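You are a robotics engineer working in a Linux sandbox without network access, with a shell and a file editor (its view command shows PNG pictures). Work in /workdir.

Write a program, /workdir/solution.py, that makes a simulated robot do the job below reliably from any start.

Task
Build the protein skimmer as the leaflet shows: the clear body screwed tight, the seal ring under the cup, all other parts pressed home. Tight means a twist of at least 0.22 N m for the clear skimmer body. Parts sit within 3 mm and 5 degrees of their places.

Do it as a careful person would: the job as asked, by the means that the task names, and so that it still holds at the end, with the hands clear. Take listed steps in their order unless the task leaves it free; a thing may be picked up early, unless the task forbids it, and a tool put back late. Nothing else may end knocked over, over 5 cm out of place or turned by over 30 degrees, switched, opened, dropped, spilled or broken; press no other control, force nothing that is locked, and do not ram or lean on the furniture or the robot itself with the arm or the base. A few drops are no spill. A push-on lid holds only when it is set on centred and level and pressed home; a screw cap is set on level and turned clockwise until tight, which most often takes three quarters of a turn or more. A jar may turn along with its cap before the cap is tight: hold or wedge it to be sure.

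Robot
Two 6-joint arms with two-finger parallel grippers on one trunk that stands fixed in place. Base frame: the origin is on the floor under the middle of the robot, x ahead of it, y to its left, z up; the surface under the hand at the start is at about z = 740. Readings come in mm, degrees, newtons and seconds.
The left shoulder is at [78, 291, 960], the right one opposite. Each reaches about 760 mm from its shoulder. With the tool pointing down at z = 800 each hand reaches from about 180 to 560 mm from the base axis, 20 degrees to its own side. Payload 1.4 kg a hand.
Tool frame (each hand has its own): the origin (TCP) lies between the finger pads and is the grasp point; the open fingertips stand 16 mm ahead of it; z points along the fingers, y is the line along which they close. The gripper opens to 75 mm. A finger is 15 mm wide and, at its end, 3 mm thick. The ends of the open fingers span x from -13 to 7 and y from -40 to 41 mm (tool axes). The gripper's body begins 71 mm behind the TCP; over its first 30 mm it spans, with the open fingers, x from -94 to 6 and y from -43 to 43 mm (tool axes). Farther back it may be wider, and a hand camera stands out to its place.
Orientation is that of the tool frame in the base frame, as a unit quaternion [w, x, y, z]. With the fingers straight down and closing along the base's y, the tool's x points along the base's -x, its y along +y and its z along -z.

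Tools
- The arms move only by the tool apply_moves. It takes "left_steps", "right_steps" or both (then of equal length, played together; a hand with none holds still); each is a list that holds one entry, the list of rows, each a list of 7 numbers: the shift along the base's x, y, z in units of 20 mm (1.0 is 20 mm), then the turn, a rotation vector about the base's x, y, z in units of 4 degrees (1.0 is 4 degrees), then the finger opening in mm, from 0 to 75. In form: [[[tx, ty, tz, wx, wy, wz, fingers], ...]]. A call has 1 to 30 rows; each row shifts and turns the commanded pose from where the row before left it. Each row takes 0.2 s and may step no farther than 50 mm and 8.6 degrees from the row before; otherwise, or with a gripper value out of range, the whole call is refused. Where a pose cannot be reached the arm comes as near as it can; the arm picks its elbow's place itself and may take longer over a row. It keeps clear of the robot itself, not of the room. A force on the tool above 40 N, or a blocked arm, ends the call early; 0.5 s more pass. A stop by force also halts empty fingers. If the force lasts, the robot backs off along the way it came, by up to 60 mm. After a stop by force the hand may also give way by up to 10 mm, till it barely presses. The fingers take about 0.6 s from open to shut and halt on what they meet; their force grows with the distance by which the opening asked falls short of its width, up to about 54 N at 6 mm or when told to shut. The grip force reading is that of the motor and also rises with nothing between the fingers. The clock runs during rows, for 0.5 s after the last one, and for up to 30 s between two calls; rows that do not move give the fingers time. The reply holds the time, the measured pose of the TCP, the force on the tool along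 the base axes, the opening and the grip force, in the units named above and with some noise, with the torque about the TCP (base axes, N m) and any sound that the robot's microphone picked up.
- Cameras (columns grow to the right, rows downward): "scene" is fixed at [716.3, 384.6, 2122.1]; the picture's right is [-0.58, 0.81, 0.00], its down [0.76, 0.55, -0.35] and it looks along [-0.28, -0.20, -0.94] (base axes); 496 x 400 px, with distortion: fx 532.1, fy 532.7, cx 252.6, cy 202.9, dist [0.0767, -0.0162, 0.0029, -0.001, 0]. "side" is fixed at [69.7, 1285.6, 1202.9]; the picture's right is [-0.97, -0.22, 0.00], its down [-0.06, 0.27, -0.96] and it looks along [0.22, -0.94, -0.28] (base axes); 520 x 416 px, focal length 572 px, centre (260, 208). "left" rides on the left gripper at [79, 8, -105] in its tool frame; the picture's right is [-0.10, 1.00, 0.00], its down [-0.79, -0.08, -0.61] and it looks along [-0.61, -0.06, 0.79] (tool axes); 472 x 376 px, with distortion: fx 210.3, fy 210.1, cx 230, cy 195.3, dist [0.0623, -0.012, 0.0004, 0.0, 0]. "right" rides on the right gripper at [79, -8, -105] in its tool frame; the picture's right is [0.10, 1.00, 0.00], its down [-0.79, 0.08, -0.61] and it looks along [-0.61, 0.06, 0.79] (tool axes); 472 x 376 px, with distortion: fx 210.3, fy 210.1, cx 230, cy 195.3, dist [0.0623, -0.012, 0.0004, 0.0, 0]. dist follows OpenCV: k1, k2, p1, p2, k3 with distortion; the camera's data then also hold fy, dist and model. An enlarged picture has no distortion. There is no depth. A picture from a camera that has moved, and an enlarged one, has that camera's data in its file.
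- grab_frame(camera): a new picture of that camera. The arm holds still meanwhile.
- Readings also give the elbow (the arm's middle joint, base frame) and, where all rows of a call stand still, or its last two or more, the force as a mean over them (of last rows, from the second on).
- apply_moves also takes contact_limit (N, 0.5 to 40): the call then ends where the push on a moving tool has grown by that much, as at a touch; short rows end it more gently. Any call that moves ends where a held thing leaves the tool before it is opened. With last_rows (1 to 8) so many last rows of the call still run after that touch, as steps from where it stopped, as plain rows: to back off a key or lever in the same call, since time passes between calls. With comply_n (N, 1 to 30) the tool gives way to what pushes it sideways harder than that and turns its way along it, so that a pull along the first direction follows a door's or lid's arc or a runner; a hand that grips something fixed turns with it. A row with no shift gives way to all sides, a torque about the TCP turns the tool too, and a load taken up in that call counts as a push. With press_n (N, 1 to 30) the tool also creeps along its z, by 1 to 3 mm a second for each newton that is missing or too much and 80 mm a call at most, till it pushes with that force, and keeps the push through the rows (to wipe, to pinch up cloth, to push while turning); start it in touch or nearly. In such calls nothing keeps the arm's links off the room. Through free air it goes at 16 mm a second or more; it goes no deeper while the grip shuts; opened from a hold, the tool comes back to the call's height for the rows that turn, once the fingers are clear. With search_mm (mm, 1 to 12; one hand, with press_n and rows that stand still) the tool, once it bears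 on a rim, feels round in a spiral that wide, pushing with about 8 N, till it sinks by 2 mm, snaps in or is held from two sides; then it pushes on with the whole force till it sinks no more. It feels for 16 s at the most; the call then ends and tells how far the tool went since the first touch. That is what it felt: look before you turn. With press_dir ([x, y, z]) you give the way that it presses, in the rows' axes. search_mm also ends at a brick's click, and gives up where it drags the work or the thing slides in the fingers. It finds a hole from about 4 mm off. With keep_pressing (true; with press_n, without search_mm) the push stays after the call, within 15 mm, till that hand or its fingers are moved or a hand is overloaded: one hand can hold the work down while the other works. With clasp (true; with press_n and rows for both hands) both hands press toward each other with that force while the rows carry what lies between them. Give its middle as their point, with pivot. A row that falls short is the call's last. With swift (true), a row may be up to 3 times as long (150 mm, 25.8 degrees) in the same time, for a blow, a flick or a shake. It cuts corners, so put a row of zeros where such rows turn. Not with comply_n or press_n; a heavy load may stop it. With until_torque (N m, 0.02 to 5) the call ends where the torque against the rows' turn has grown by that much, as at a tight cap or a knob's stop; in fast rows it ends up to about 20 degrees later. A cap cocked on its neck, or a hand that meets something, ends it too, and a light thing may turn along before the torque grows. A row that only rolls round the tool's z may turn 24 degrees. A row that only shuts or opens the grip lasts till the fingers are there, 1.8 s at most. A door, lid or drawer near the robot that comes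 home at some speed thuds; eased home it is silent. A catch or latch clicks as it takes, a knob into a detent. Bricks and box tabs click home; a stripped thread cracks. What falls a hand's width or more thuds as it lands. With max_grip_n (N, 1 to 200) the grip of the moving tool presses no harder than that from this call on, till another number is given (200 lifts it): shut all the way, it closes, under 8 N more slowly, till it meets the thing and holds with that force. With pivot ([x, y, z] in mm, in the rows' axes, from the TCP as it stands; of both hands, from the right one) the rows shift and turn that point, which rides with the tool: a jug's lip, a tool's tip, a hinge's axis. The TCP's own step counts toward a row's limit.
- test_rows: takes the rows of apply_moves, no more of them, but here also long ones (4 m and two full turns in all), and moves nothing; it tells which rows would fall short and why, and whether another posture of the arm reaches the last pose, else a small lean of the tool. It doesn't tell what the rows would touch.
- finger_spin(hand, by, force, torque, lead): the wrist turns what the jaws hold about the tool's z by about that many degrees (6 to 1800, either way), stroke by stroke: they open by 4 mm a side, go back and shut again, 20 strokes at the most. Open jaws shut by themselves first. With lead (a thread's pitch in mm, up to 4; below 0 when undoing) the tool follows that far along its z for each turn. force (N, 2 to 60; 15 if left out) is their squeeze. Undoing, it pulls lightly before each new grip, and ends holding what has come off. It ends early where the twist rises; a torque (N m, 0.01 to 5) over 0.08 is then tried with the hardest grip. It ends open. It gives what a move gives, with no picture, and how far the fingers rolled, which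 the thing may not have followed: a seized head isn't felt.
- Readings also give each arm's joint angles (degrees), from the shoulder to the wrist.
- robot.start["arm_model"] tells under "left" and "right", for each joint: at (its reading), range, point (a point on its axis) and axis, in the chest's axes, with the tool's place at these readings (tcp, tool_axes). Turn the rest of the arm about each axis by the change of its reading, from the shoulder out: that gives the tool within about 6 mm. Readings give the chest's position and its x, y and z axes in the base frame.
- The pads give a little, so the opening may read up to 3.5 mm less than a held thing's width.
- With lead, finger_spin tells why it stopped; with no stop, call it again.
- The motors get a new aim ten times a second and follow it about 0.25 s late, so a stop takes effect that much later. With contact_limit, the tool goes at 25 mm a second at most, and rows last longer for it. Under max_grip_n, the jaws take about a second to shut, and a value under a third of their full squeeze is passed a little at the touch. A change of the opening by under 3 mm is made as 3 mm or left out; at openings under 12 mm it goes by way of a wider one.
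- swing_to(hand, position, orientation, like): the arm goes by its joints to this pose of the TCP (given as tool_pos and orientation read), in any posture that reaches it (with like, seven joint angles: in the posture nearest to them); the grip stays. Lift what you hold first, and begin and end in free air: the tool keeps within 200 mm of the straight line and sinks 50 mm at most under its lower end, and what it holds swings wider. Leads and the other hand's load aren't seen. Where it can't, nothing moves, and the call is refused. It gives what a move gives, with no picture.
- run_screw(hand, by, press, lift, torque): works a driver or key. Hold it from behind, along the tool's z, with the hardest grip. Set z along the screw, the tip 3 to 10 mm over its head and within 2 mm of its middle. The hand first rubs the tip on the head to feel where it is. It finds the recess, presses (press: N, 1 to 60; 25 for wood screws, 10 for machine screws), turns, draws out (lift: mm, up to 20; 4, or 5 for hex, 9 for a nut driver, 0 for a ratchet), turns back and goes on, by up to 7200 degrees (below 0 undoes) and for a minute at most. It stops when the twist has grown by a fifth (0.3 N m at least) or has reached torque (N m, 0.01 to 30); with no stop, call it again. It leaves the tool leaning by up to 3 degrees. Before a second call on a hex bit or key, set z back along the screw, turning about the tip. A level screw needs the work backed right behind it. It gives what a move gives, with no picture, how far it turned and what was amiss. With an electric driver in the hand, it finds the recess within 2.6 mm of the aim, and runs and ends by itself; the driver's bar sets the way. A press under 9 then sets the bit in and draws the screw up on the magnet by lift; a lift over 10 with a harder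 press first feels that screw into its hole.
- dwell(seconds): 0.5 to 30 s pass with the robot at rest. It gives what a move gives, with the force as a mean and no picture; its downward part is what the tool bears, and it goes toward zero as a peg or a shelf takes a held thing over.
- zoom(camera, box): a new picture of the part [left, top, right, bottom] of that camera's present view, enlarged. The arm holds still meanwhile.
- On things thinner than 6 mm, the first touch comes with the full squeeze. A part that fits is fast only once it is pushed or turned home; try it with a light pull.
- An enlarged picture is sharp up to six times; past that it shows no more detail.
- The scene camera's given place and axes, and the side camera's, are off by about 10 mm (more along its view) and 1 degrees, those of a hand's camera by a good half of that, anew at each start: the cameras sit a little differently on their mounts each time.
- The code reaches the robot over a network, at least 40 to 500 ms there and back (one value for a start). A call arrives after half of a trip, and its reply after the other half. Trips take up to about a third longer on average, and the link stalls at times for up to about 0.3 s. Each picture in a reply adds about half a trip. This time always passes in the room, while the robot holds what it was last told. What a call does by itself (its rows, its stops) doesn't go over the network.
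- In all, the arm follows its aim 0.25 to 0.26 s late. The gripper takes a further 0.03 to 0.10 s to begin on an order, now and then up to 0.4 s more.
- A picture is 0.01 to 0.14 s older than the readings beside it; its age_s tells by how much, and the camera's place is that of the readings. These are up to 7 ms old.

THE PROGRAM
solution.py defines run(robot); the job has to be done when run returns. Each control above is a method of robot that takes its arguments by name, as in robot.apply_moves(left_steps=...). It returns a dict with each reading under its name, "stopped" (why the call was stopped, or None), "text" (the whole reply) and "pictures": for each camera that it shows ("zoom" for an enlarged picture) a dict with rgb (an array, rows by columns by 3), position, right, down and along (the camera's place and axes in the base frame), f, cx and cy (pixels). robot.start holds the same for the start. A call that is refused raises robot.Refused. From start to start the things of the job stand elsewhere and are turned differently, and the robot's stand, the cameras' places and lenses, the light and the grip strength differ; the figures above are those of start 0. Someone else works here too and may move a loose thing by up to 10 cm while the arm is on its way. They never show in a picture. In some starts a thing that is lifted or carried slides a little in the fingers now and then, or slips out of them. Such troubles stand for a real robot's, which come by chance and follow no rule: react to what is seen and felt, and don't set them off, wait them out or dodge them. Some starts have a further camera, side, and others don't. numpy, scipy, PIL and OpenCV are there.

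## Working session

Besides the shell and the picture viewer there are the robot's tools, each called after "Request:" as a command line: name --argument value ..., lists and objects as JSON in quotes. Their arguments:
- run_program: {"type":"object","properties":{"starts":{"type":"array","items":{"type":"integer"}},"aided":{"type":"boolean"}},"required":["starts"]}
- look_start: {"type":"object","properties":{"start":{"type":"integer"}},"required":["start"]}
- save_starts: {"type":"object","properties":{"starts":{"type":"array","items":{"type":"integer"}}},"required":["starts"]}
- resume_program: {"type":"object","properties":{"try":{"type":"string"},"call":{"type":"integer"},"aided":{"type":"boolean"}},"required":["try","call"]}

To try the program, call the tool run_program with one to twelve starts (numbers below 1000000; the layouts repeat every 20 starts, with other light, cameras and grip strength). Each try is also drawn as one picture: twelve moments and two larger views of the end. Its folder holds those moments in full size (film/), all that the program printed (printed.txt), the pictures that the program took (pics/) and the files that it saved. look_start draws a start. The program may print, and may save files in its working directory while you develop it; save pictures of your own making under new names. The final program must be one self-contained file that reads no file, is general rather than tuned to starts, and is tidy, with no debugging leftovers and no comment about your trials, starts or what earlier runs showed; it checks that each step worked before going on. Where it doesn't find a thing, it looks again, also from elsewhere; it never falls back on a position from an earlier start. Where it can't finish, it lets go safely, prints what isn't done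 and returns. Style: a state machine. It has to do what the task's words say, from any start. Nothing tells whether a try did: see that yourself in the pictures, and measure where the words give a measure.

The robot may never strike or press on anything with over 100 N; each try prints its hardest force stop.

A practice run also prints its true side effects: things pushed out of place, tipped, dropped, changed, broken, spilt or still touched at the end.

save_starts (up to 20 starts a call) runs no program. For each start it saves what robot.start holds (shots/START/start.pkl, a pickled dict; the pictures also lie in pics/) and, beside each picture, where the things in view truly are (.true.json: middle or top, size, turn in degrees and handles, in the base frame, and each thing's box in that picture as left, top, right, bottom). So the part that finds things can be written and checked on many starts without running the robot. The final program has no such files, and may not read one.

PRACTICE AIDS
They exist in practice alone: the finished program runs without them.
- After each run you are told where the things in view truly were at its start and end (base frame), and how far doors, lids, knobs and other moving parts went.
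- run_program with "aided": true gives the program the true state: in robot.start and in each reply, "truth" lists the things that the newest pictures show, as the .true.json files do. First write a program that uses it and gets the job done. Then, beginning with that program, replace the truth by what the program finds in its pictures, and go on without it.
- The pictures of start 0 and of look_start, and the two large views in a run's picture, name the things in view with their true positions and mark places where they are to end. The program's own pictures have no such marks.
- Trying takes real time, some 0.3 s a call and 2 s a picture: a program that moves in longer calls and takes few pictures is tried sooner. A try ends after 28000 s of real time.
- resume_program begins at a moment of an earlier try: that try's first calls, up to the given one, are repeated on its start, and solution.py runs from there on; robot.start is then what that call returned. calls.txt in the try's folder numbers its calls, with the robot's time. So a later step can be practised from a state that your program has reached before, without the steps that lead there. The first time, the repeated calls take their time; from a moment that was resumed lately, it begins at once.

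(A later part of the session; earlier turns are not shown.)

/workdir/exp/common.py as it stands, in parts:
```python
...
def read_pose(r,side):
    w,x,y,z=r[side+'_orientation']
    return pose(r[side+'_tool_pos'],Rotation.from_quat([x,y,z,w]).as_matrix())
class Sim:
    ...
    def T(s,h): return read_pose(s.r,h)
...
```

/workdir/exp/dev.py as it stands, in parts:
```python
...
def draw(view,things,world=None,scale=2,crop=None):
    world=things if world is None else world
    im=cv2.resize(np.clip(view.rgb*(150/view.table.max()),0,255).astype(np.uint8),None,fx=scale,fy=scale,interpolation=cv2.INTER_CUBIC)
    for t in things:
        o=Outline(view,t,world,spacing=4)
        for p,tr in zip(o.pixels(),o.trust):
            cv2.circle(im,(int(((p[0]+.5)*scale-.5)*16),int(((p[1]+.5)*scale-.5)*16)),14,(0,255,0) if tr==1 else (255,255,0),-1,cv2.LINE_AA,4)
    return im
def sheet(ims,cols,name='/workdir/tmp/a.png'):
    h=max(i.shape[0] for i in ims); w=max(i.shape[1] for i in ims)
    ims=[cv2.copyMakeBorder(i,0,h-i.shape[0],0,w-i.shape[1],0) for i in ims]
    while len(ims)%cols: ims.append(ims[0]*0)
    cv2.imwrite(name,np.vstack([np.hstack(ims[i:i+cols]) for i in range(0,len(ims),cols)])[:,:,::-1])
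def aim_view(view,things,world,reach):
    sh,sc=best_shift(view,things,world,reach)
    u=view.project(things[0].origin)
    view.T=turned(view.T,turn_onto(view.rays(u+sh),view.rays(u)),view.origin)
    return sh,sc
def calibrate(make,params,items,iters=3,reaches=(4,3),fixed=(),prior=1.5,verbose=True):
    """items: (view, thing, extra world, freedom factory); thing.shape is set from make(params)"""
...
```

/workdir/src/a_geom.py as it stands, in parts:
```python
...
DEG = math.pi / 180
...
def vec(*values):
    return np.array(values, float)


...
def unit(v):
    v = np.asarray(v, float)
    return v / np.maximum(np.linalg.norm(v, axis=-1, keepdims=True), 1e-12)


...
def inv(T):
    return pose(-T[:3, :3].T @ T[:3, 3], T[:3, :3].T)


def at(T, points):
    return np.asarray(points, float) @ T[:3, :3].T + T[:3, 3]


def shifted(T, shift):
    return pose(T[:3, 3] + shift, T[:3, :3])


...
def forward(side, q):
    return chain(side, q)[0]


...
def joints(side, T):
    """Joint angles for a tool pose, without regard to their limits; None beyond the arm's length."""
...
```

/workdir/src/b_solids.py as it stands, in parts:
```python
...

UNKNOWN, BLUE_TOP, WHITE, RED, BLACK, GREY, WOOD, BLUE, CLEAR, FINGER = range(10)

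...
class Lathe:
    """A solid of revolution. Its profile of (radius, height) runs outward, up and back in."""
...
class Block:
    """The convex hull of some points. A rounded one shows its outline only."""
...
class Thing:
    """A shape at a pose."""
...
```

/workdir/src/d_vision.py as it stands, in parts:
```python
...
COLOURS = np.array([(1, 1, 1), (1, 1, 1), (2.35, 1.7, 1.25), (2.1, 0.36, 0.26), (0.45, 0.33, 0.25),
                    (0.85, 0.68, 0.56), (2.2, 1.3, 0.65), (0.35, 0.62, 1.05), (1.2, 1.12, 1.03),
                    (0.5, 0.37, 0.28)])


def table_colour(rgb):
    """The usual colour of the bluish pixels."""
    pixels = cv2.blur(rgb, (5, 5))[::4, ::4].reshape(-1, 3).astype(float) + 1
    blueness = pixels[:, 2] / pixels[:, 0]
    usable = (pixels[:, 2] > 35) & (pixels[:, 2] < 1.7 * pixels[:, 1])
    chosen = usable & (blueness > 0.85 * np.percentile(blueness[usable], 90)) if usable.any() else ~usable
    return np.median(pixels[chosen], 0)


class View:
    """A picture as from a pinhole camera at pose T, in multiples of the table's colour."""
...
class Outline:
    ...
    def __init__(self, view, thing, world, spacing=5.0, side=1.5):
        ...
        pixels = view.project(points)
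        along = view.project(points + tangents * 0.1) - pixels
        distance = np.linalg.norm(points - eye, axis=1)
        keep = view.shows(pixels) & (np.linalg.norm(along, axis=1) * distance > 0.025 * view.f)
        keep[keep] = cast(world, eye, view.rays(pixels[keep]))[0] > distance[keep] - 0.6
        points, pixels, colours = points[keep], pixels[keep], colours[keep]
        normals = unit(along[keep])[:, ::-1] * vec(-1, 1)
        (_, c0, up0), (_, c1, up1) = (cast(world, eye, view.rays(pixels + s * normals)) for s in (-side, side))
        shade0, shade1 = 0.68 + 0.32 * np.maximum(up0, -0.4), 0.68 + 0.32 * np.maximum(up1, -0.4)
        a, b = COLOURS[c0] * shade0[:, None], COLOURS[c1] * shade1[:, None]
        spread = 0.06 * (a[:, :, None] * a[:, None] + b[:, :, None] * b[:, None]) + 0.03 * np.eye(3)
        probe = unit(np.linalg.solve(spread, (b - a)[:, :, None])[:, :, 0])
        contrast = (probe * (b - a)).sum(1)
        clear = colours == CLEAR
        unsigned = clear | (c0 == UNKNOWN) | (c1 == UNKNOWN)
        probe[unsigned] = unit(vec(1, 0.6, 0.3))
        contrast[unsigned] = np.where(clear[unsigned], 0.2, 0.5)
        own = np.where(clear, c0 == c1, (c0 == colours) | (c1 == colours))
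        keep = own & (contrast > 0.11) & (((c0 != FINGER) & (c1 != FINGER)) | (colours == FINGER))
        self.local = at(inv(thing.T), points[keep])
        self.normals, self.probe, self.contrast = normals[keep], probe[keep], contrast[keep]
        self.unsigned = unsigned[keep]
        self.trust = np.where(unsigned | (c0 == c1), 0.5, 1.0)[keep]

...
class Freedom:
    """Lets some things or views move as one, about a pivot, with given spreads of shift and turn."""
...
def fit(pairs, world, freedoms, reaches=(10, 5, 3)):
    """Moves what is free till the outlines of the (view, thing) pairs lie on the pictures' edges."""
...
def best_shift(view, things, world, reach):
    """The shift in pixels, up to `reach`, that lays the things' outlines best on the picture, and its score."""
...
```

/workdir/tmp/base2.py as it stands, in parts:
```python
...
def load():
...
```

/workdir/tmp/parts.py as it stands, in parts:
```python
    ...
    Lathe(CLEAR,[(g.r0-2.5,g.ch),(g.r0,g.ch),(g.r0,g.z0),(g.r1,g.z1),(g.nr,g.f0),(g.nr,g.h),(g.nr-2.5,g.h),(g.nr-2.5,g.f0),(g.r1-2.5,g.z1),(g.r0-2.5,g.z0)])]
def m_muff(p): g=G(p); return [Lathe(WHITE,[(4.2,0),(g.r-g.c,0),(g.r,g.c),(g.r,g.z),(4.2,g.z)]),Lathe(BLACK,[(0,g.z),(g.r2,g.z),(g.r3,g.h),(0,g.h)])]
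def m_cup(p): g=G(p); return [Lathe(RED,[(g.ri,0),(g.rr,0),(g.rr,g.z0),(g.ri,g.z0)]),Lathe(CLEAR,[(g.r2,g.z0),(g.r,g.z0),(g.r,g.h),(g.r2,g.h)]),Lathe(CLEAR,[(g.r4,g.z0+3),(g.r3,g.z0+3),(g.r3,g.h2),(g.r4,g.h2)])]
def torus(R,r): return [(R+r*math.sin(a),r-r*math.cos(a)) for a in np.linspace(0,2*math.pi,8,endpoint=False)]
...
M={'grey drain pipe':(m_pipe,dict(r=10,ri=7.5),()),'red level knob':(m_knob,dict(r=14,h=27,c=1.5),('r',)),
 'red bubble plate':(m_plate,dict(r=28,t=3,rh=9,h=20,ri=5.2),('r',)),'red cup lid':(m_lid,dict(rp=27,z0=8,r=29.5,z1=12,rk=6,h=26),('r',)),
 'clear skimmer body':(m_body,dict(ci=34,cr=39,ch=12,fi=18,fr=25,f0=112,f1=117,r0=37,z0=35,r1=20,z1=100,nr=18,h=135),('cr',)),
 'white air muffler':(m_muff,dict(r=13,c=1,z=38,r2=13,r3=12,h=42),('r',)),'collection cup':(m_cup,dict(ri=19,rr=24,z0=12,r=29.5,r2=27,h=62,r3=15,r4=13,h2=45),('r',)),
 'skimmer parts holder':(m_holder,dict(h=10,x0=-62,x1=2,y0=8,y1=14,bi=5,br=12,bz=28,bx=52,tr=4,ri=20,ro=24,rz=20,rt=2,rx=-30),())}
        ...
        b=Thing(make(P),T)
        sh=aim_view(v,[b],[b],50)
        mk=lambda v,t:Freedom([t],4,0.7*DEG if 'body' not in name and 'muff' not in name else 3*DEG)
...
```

View /workdir/tmp/a.png

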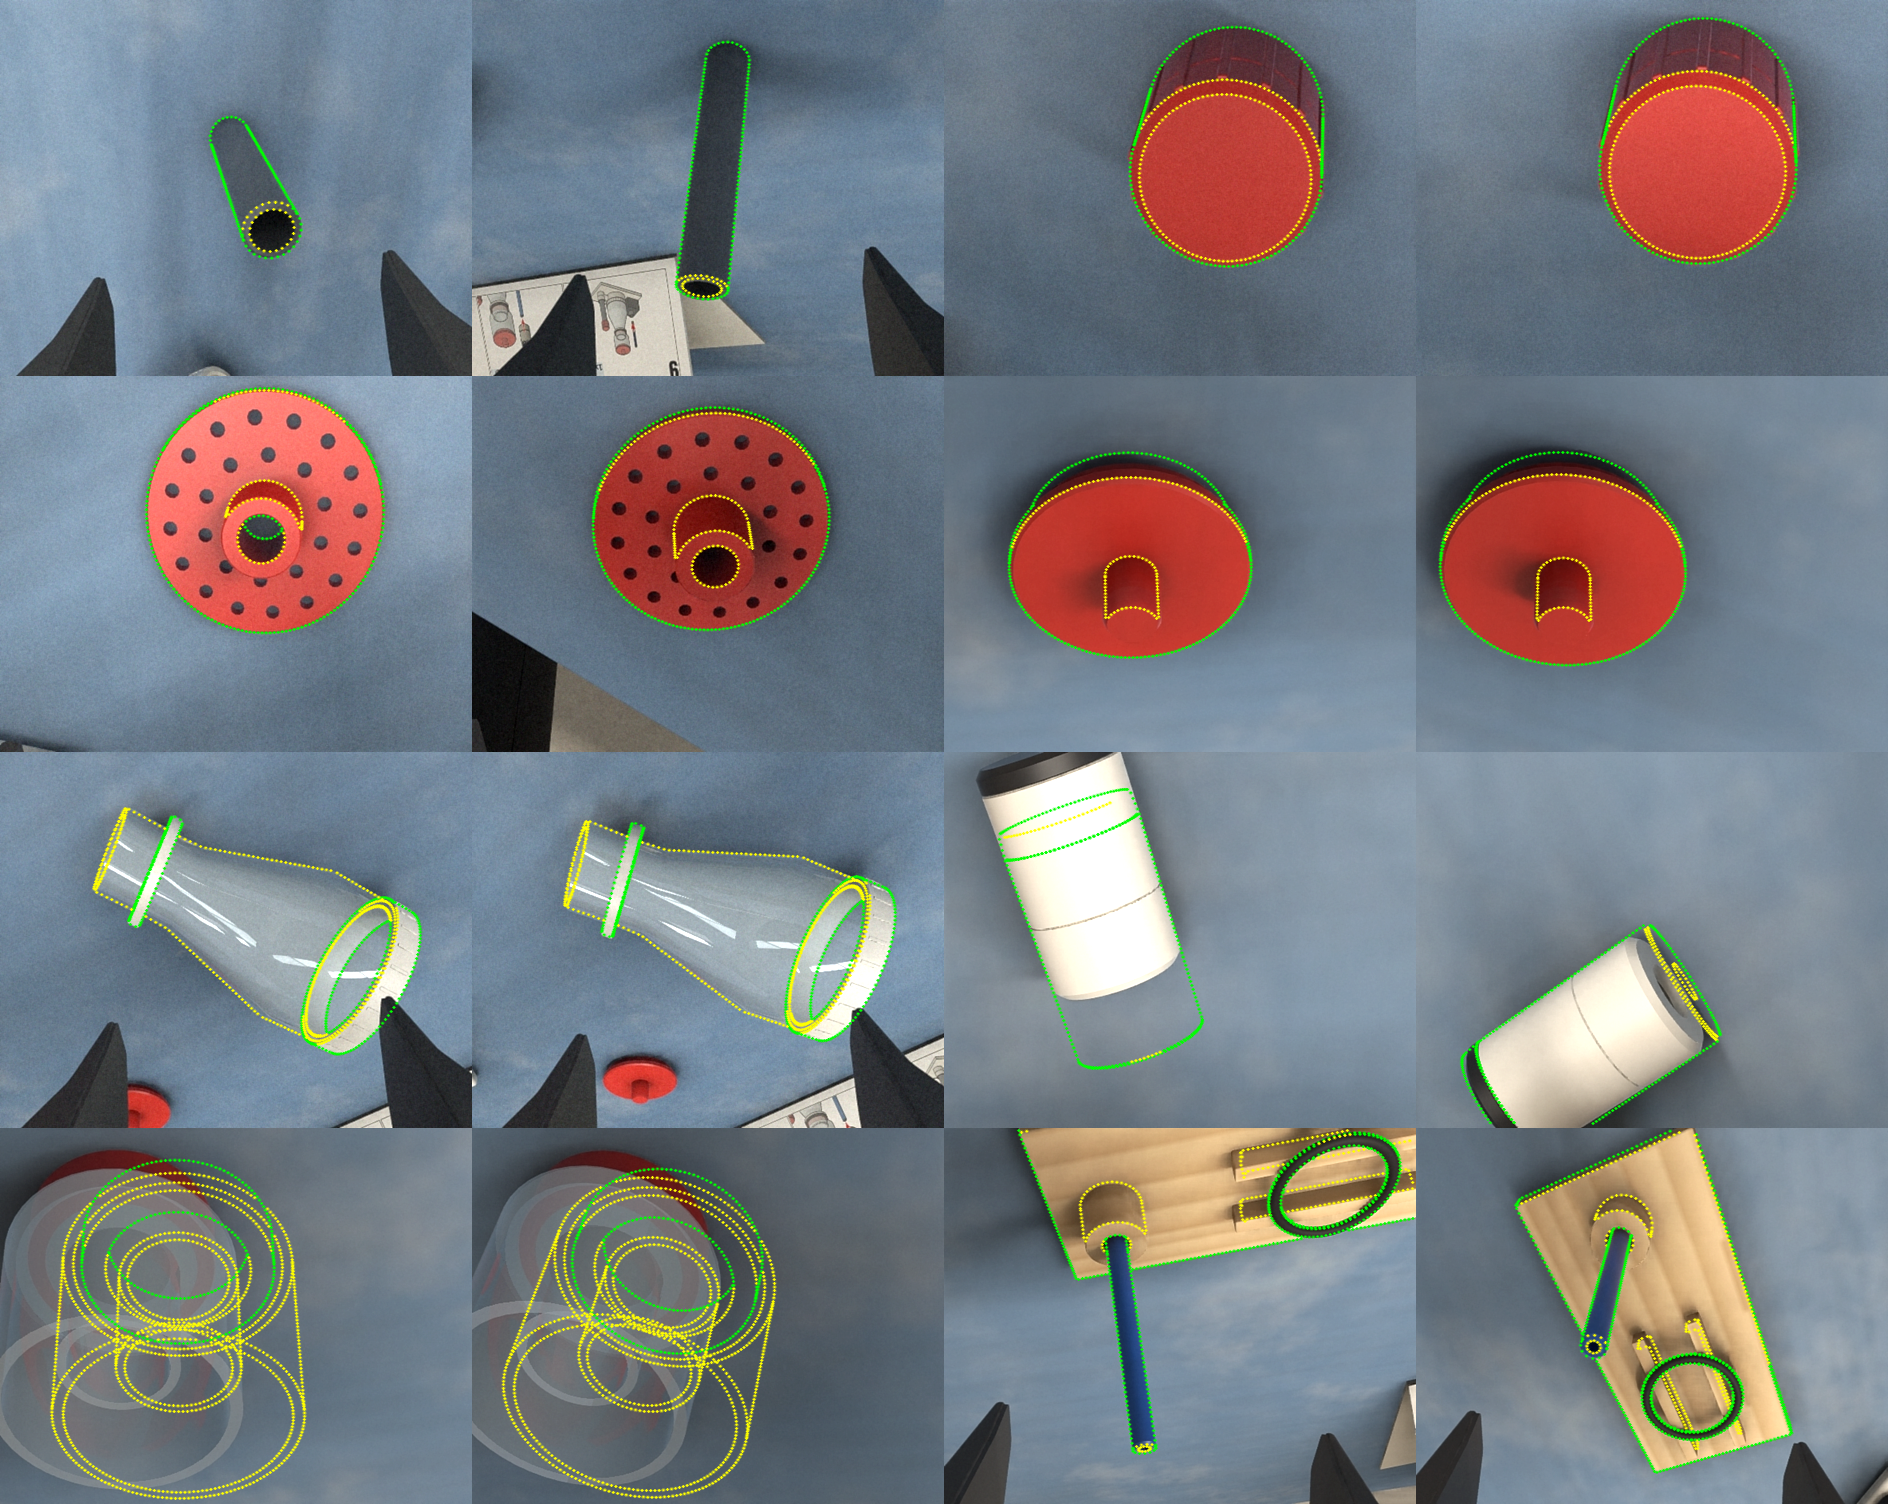

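```bash
cd /workdir; python3 - <<'E'
import re
s=open('src/b_solids.py').read()
s=s.replace("CLEAR, FINGER = range(10)","CLEAR, MILKY, FINGER = range(11)")
open('src/b_solids.py','w').write(s)
s=open('src/d_vision.py').read()
s=s.replace("(1.2, 1.12, 1.03),\n                    (0.5","(1.2, 1.12, 1.03),\n                    (1.6, 1.32, 1.1), (0.5")
open('src/d_vision.py','w').write(s)
s=open('tmp/parts.py').read()
s=s.replace("Lathe(CLEAR,[(g.r2,g.z0),(g.r,g.z0),(g.r,g.h),(g.r2,g.h)]),Lathe(CLEAR,[(g.r4,g.z0+3),(g.r3,g.z0+3),(g.r3,g.h2),(g.r4,g.h2)])","Lathe(MILKY,[(0,g.z0),(g.r,g.z0),(g.r,g.h),(g.r2,g.h),(g.r2,g.z0+3),(0,g.z0+3)])")
s=s.replace(",r3=15,r4=13,h2=45","").replace("aim_view(v,[b],[b],50)","(aim_view(v,[b],[b],140),aim_view(v,[b],[b],20))")
s=s.replace("[(4.2,0),(g.r-g.c,0),(g.r,g.c),(g.r,g.z),(4.2,g.z)]","[(g.ri,g.hz),(g.ri+1,0),(g.r-g.c,0),(g.r,g.c),(g.r,g.z),(0,g.z),(0,g.hz)]").replace("dict(r=13,c=1,z=38","dict(r=13,ri=4.5,hz=2,c=1,z=38")
open('tmp/parts.py','w').write(s)
E
python3 tmp/parts.py muff collection lid
```

```text
red cup lid ((array([-10.,   0.]), 0.8295845572766869), (array([ 0., -8.]), 0.5729258851702588)) [0.5720823798627003]
red cup lid ((array([-30.,  10.]), 0.8200204562008212), (array([ 4., -4.]), 0.4543467809132881)) [0.5872641509433962]
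red cup lid ((array([-30., -20.]), 0.866970011315599), (array([ 6., -6.]), 0.6381716807778968)) [0.5825688073394495]
red cup lid ((array([-10.,   0.]), 0.8885757343601236), (array([-2., -6.]), 0.6046489740439176)) [0.5839080459770115]
red cup lid ((array([-70.,  10.]), 0.7820726317483666), (array([2., 0.]), 0.4447848627244218)) [0.590047393364929]
red cup lid ((array([-20.,   0.]), 0.8617607118463176), (array([  2., -10.]), 0.6189804797254795)) [0.5808656036446469]
red cup lid ((array([-20., -10.]), 0.8338708408041932), (array([ 6., -8.]), 0.5659353251473452)) [0.5831435079726651]
{'rp': 26.2, 'z0': 9.6, 'r': 29.5, 'z1': 12.02, 'rk': 6.27, 'h': 28.4}
weak [('rp', 0.21), ('z0', 0.54), ('z1', 0.51), ('h', 0.52)]
{'rp': 25.56, 'z0': 10.35, 'r': 29.5, 'z1': 12.86, 'rk': 6.33, 'h': 29.32}
weak [('rp', 0.24), ('z0', 0.56), ('z1', 0.55), ('h', 0.55)]
white air muffler ((array([-110.,  -10.]), 0.6899090438569858), (array([-2.,  0.]), 0.4798255711904199)) [0.9218009478672986]
white air muffler ((array([-70., -80.]), 0.6128738530366761), (array([0., 2.]), 0.5996471640377458)) [0.8429951690821256]
white air muffler ((array([-50., -80.]), 0.6523776135088252), (array([ 0., -2.]), 0.5967816124605618)) [0.8997613365155132]
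white air muffler ((array([-20.,  90.]), 0.3418262408384004), (array([8., 2.]), 0.35939738177160657)) [0.31185031185031187]
white air muffler ((array([-40., 100.]), 0.44212330528070937), (array([0., 6.]), 0.4583136325993497)) [0.5124716553287982]
white air muffler ((array([  40., -100.]), 0.5585504748932248), (array([-8.,  0.]), 0.5754994963627367)) [0.7164179104477612]
white air muffler ((array([-90.,  50.]), 0.5277948374921966), (array([2., 0.]), 0.49148732283356744)) [0.6597701149425287]
{'r': 13, 'ri': 5.62, 'hz': 2.24, 'c': 1.52, 'z': 38.29, 'r2': 12.97, 'r3': 11.92, 'h': 42.36}
weak [('ri', 0.42), ('hz', 0.74)]
{'r': 13, 'ri': 6.22, 'hz': 2.25, 'c': 1.57, 'z': 38.3, 'r2': 12.97, 'r3': 11.81, 'h': 42.38}
weak [('ri', 0.27), ('hz', 0.26)]
collection cup ((array([-140.,  -10.]), 0.1916593019187557), (array([16., 20.]), 0.14166034148647774)) [0.2936344969199179]
collection cup ((array([-110.,  -10.]), 0.22250198760927473), (array([2., 2.]), 0.19301027168149545)) [0.3609022556390977]
collection cup ((array([-120.,  -90.]), 0.1962731480803624), (array([-12.,  12.]), 0.09006321419963313)) [0.11452513966480447]
collection cup ((array([-80.,  60.]), 0.21999727184791815), (array([10., 14.]), 0.13196254212401168)) [0.1887966804979253]
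collection cup ((array([-110.,  -20.]), 0.1991870621251261), (array([-2.,  8.]), 0.16137819279217358)) [0.20155038759689922]
collection cup ((array([ -80., -130.]), 0.1660338378986228), (array([-6.,  0.]), 0.08816563865417307)) [0.05774278215223097]
collection cup ((array([ -80., -120.]), 0.14378076307491394), (array([-10.,  -8.]), 0.0698119087135223)) [0.049132947976878616]
{'ri': 19.0, 'rr': 24.14, 'z0': 14.27, 'r': 29.5, 'r2': 26.44, 'h': 61.63}
weak [('ri', 3.0), ('rr', 0.43), ('z0', 0.74), ('h', 0.74)]
{'ri': 19.0, 'rr': 24.05, 'z0': 14.54, 'r': 29.5, 'r2': 26.43, 'h': 61.54}
weak [('ri', 3.0), ('rr', 0.22), ('z0', 0.35), ('h', 0.38)]
```

View /workdir/tmp/a.png

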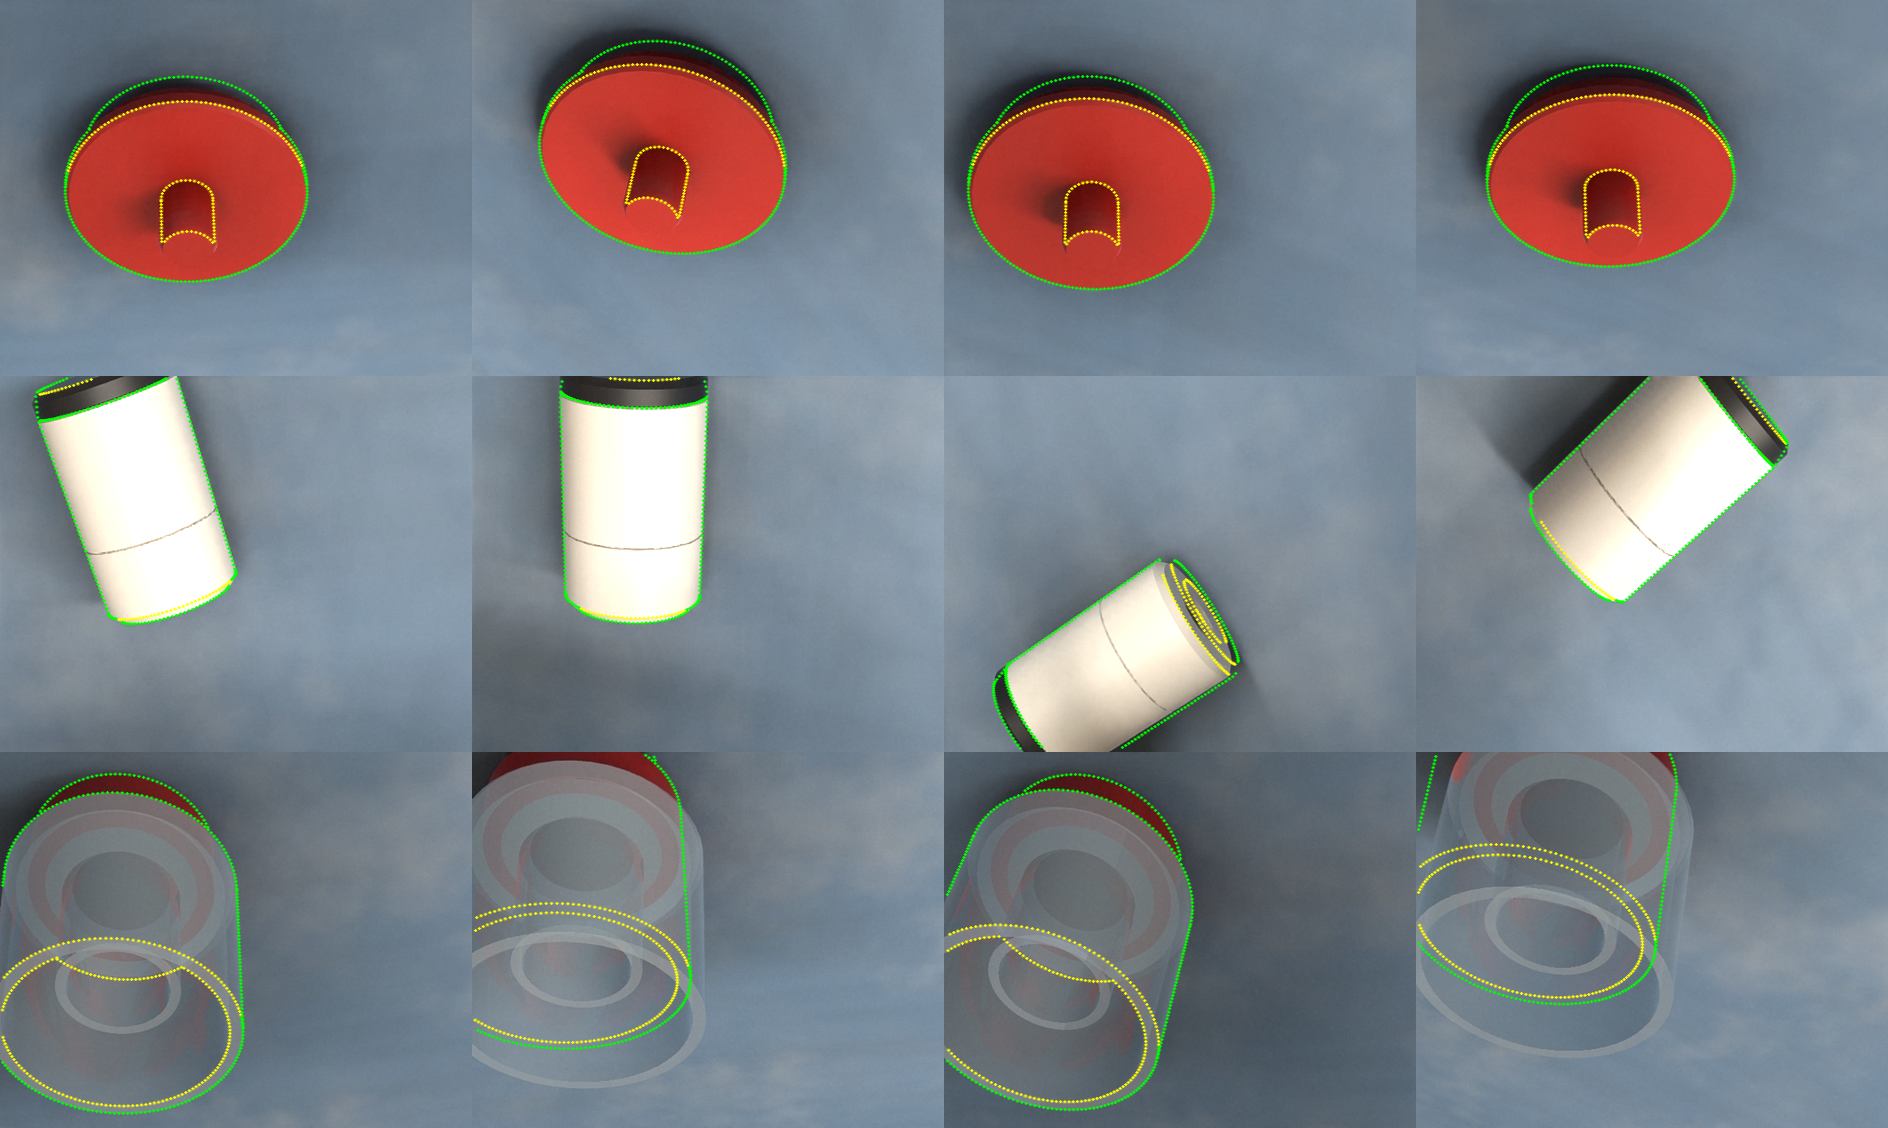

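```bash
cd /workdir; python3 - <<'E'
s=open('src/d_vision.py').read()
s=s.replace("(1.6, 1.32, 1.1)","(1.28, 1.17, 1.1)")
s=s.replace("""        shade0, shade1 = 0.68 + 0.32 * np.maximum(up0, -0.4), 0.68 + 0.32 * np.maximum(up1, -0.4)
        a, b = COLOURS[c0] * shade0[:, None], COLOURS[c1] * shade1[:, None]
""","""        a, b = shaded(c0, up0), shaded(c1, up1)
""")
s=s.replace("""        contrast = (probe * (b - a)).sum(1)
""","""        faint = np.isin(c0, (MILKY, BLUE_TOP)) & np.isin(c1, (MILKY, BLUE_TOP))
        probe[faint] = np.sign(b - a)[faint, :1] * LIGHTNESS
        contrast = (probe * (b - a)).sum(1)
""")
s=s.replace("probe[unsigned] = unit(vec(1, 0.6, 0.3))","probe[unsigned] = LIGHTNESS")
s=s.replace("""def table_colour""","""LIGHTNESS = unit(vec(1, 0.6, 0.3))


def shaded(colour, up):
    \"\"\"The look of faces whose normals point upward by so much.\"\"\"
    depth = np.where(colour == MILKY, 0.1, 0.32)
    return COLOURS[colour] * (1 - depth * (1 - np.maximum(up, -0.4)))[:, None]


def table_colour""",1).replace("(0.5, 0.37, 0.28)])\n\n\n","(0.5, 0.37, 0.28)])\n")
open('src/d_vision.py','w').write(s)
s=open('tmp/parts.py').read()
s=s.replace("dict(rp=27,z0=8,r=29.5,z1=12,rk=6,h=26),('r',)","dict(rp=26.3,z0=7,r=29.5,z1=10,rk=6.3,h=26),('r','h')").replace("rr=24,z0=12,r=29.5,r2=27","rr=24,z0=14.5,r=29.5,r2=26.5")
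s=s.replace("(aim_view(v,[b],[b],140),","(aim_view(v,[b],[b],170),aim_view(v,[b],[b],50),")
open('tmp/parts.py','w').write(s)
E
python3 tmp/parts.py collection lid | cut -c1-200
cat > tmp/fing.py <<'E'
exec(open('/workdir/exp/dev.py').read())
def make(p,w=75):
    g=type('G',(),p); out=[]
    for s in (1,-1):
        def sec(z,x0,x1,y0,y1): return [(x,s*(w/2+y),z) for x in (x0,x1) for y in (y0,y1)]
        out+=[Block(FINGER,sec(16,g.xt,g.x0,g.i0,g.t0)+sec(g.zk,g.xk,g.x1,g.i1,g.t1),rounded=True),
              Block(FINGER,sec(g.zk,g.xk,g.x1,g.i1,g.t1)+sec(-50,g.xb,g.x2,g.i2,g.t2),rounded=True),
              Block(FINGER,sec(-50,g.xb,g.x2,g.i2,g.t2)+sec(-63,-94,g.x2,g.i2,20)+sec(-71,-94,g.x2,g.i2,20),fitted=False)]
    return out+[box(FINGER,(-94,-48,-101),(6,48,-66),fitted=False)]
P=dict(xt=-5,x0=6.5,i0=0,t0=3,zk=-8,xk=-22,x1=6.5,i1=0,t1=6,xb=-53,x2=6.5,i2=2.5,t2=17)
if __name__=='__main__':
    L=pickle.load(open('runs/005_start4/log.pkl','rb'))
    items=[]
    for p in L[:9]:
        if p['cam']!='side' or 'wide' in p['tag'] or p['reading']['left_width']<70: continue
        v=View(p); b=Thing(make(P),forward('left',joints('left',read_pose(p['reading'],'left'))+vec(0.17,-0.67,1.48,-1.57,-2.02,6.06)*DEG))
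        print(aim_view(v,[b],[b],120)); mk=lambda v,t:Freedom([t],10,2*DEG); print(fit([(v,b)],[b],[mk(v,b)],(16,10,6)))
        items+=[(v,b,[],mk)]*3
    own=[]
    for s in range(20):
        d=pickle.load(open(f'shots/{s}/start.pkl','rb'))
        for h in ('left','right'):
            v=View(d['pictures'][h]); b=Thing(make(P),read_pose(d,h)); b.T0=b.T.copy()
            sh,sc=best_shift(v,[b],[b],16); b.T=shifted(b.T,v.T[:3,:2]@sh*110/v.f)
            mk=lambda v,t:Freedom([t],4,0.2*DEG); su=fit([(v,b)],[b],[mk(v,b)],(8,5,3))
            if su[0]>0.5: own.append((v,b,[],mk))
    print(len(own))
    calibrate(make,P,items+own,6,(5,3),('x0',),prior=3)
    E=np.array([at(inv(b.T0),b.origin) for v,b,*_ in own]); print(E.mean(0),E.std(0))
    sheet([draw(i[0],[i[1]],scale=1.5) for i in items[::3]]+[draw(i[0],[i[1]],scale=3)[330:900,300:1100] for i in own[:4]],3,'tmp/b.png')
E
python3 tmp/fing.py
```

```text
red cup lid ((array([-14.,  -2.]), 0.8362995108622255), (array([2., 2.]), 0.7424212968992698), (array([ 2., -2.]), 0.6317033695424509)) [0.6750572082379863]
red cup lid ((array([-26.,  22.]), 0.8873303498602289), (array([ 2., -6.]), 0.7013045972946775), (array([-2., -2.]), 0.5217730514785536)) [0.7180094786729858]
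red cup lid ((array([-26., -14.]), 0.8599599282639245), (array([ 2., -6.]), 0.7871588558530762), (array([-2.,  0.]), 0.7068084884264423)) [0.6919540229885057]
red cup lid ((array([-14.,  -2.]), 0.8967477730348687), (array([2., 6.]), 0.7916068951220249), (array([ 0., -2.]), 0.6820270578462517)) [0.7096774193548387]
red cup lid ((array([-62.,  22.]), 0.8283595480210297), (array([-6., -6.]), 0.689783689005499), (array([2., 0.]), 0.5091177631904582)) [0.7054631828978623]
red cup lid ((array([-14.,  -2.]), 0.8838047069536175), (array([-2.,  2.]), 0.7673437849301887), (array([-2., -4.]), 0.6883665544519024)) [0.6659090909090909]
red cup lid ((array([-14., -14.]), 0.851029276337619), (array([-2.,  2.]), 0.7737994135823079), (array([0., 0.]), 0.6621823052851877)) [0.7251732101616628]
{'rp': 25.49, 'z0': 6.75, 'r': 29.5, 'z1': 9.44, 'rk': 6.39, 'h': 26}
weak [('z0', 0.15)]
{'rp': 25.58, 'z0': 6.56, 'r': 29.5, 'z1': 9.28, 'rk': 6.54, 'h': 26}
weak []
collection cup ((array([-110.,   22.]), 0.3624937185257473), (array([-6., -6.]), 0.7743778191713896), (array([ 2., -2.]), 0.5436830073720675)) [0.9552845528455285]
collection cup ((array([-98.,  -2.]), 0.5086720527091202), (array([-6., -2.]), 0.773339563840425), (array([ 0., -2.]), 0.5946538051220481)) [0.963963963963964]
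collection cup ((array([-86., -14.]), 0.3652612307852554), (array([-22., -14.]), 0.35519272105600397), (array([-2., -4.]), 0.4682581414947846)) [0.9625779625779626]
collection cup ((array([-62.,  70.]), 0.5875346140443561), (array([6., 2.]), 0.624575474932417), (array([6., 2.]), 0.47058082944558716)) [0.9675456389452333]
collection cup ((array([-86.,  -2.]), 0.6245819946265202), (array([-14.,  -6.]), 0.6363182648890193), (array([ 0., -6.]), 0.474715999804242)) [0.9457943925233645]
collection cup ((array([  82., -122.]), 0.3079123560738403), (array([34., 18.]), 0.1327187099020175), (array([8., 0.]), 0.0921710620087768)) [0.07392197125256673]
collection cup ((array([ -86., -122.]), 0.3303077379348699), (array([14., 46.]), 0.35978275185115705), (array([ 0., 14.]), 0.31842920251259255)) [0.9978401727861771]
{'ri': 19.0, 'rr': 24.08, 'z0': 14.48, 'r': 29.5, 'r2': 26.44, 'h': 61.58}
weak [('ri', 3.0), ('rr', 0.17), ('z0', 0.3), ('h', 0.3)]
{'ri': 19.0, 'rr': 24.09, 'z0': 14.48, 'r': 29.5, 'r2': 26.44, 'h': 61.56}
weak [('ri', 3.0), ('rr', 0.17), ('z0', 0.3), ('h', 0.3)]
(array([-3.,  6.]), 0.7605247361178512)
[0.4588235294117647]
(array([-3.,  6.]), 0.44992973490199517)
[0.5061728395061729]
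36
support 0.646 0.425 step 4.23
support 0.745 0.456 step 2.39
support 0.819 0.608 step 0.71
support 0.888 0.619 step 0.7
support 0.914 0.631 step 0.38
support 0.917 0.643 step 0.42
{'xt': -3.65, 'x0': 6.5, 'i0': 0.46, 't0': 3.76, 'zk': -4.88, 'xk': -20.96, 'x1': 6.17, 'i1': 0.35, 't1': 6.75, 'xb': -59.86, 'x2': 7.58, 'i2': 2.92, 't2': 23.07}
weak [('xt', 0.37), ('i0', 0.17), ('t0', 0.2), ('zk', 0.3), ('xk', 0.34), ('x1', 0.17), ('i1', 0.18), ('t1', 0.21), ('xb', 0.65), ('x2', 0.23), ('i2', 0.21), ('t2', 0.26)]
[-2.04 -0.25  2.25] [3.86 3.84 5.27]
```

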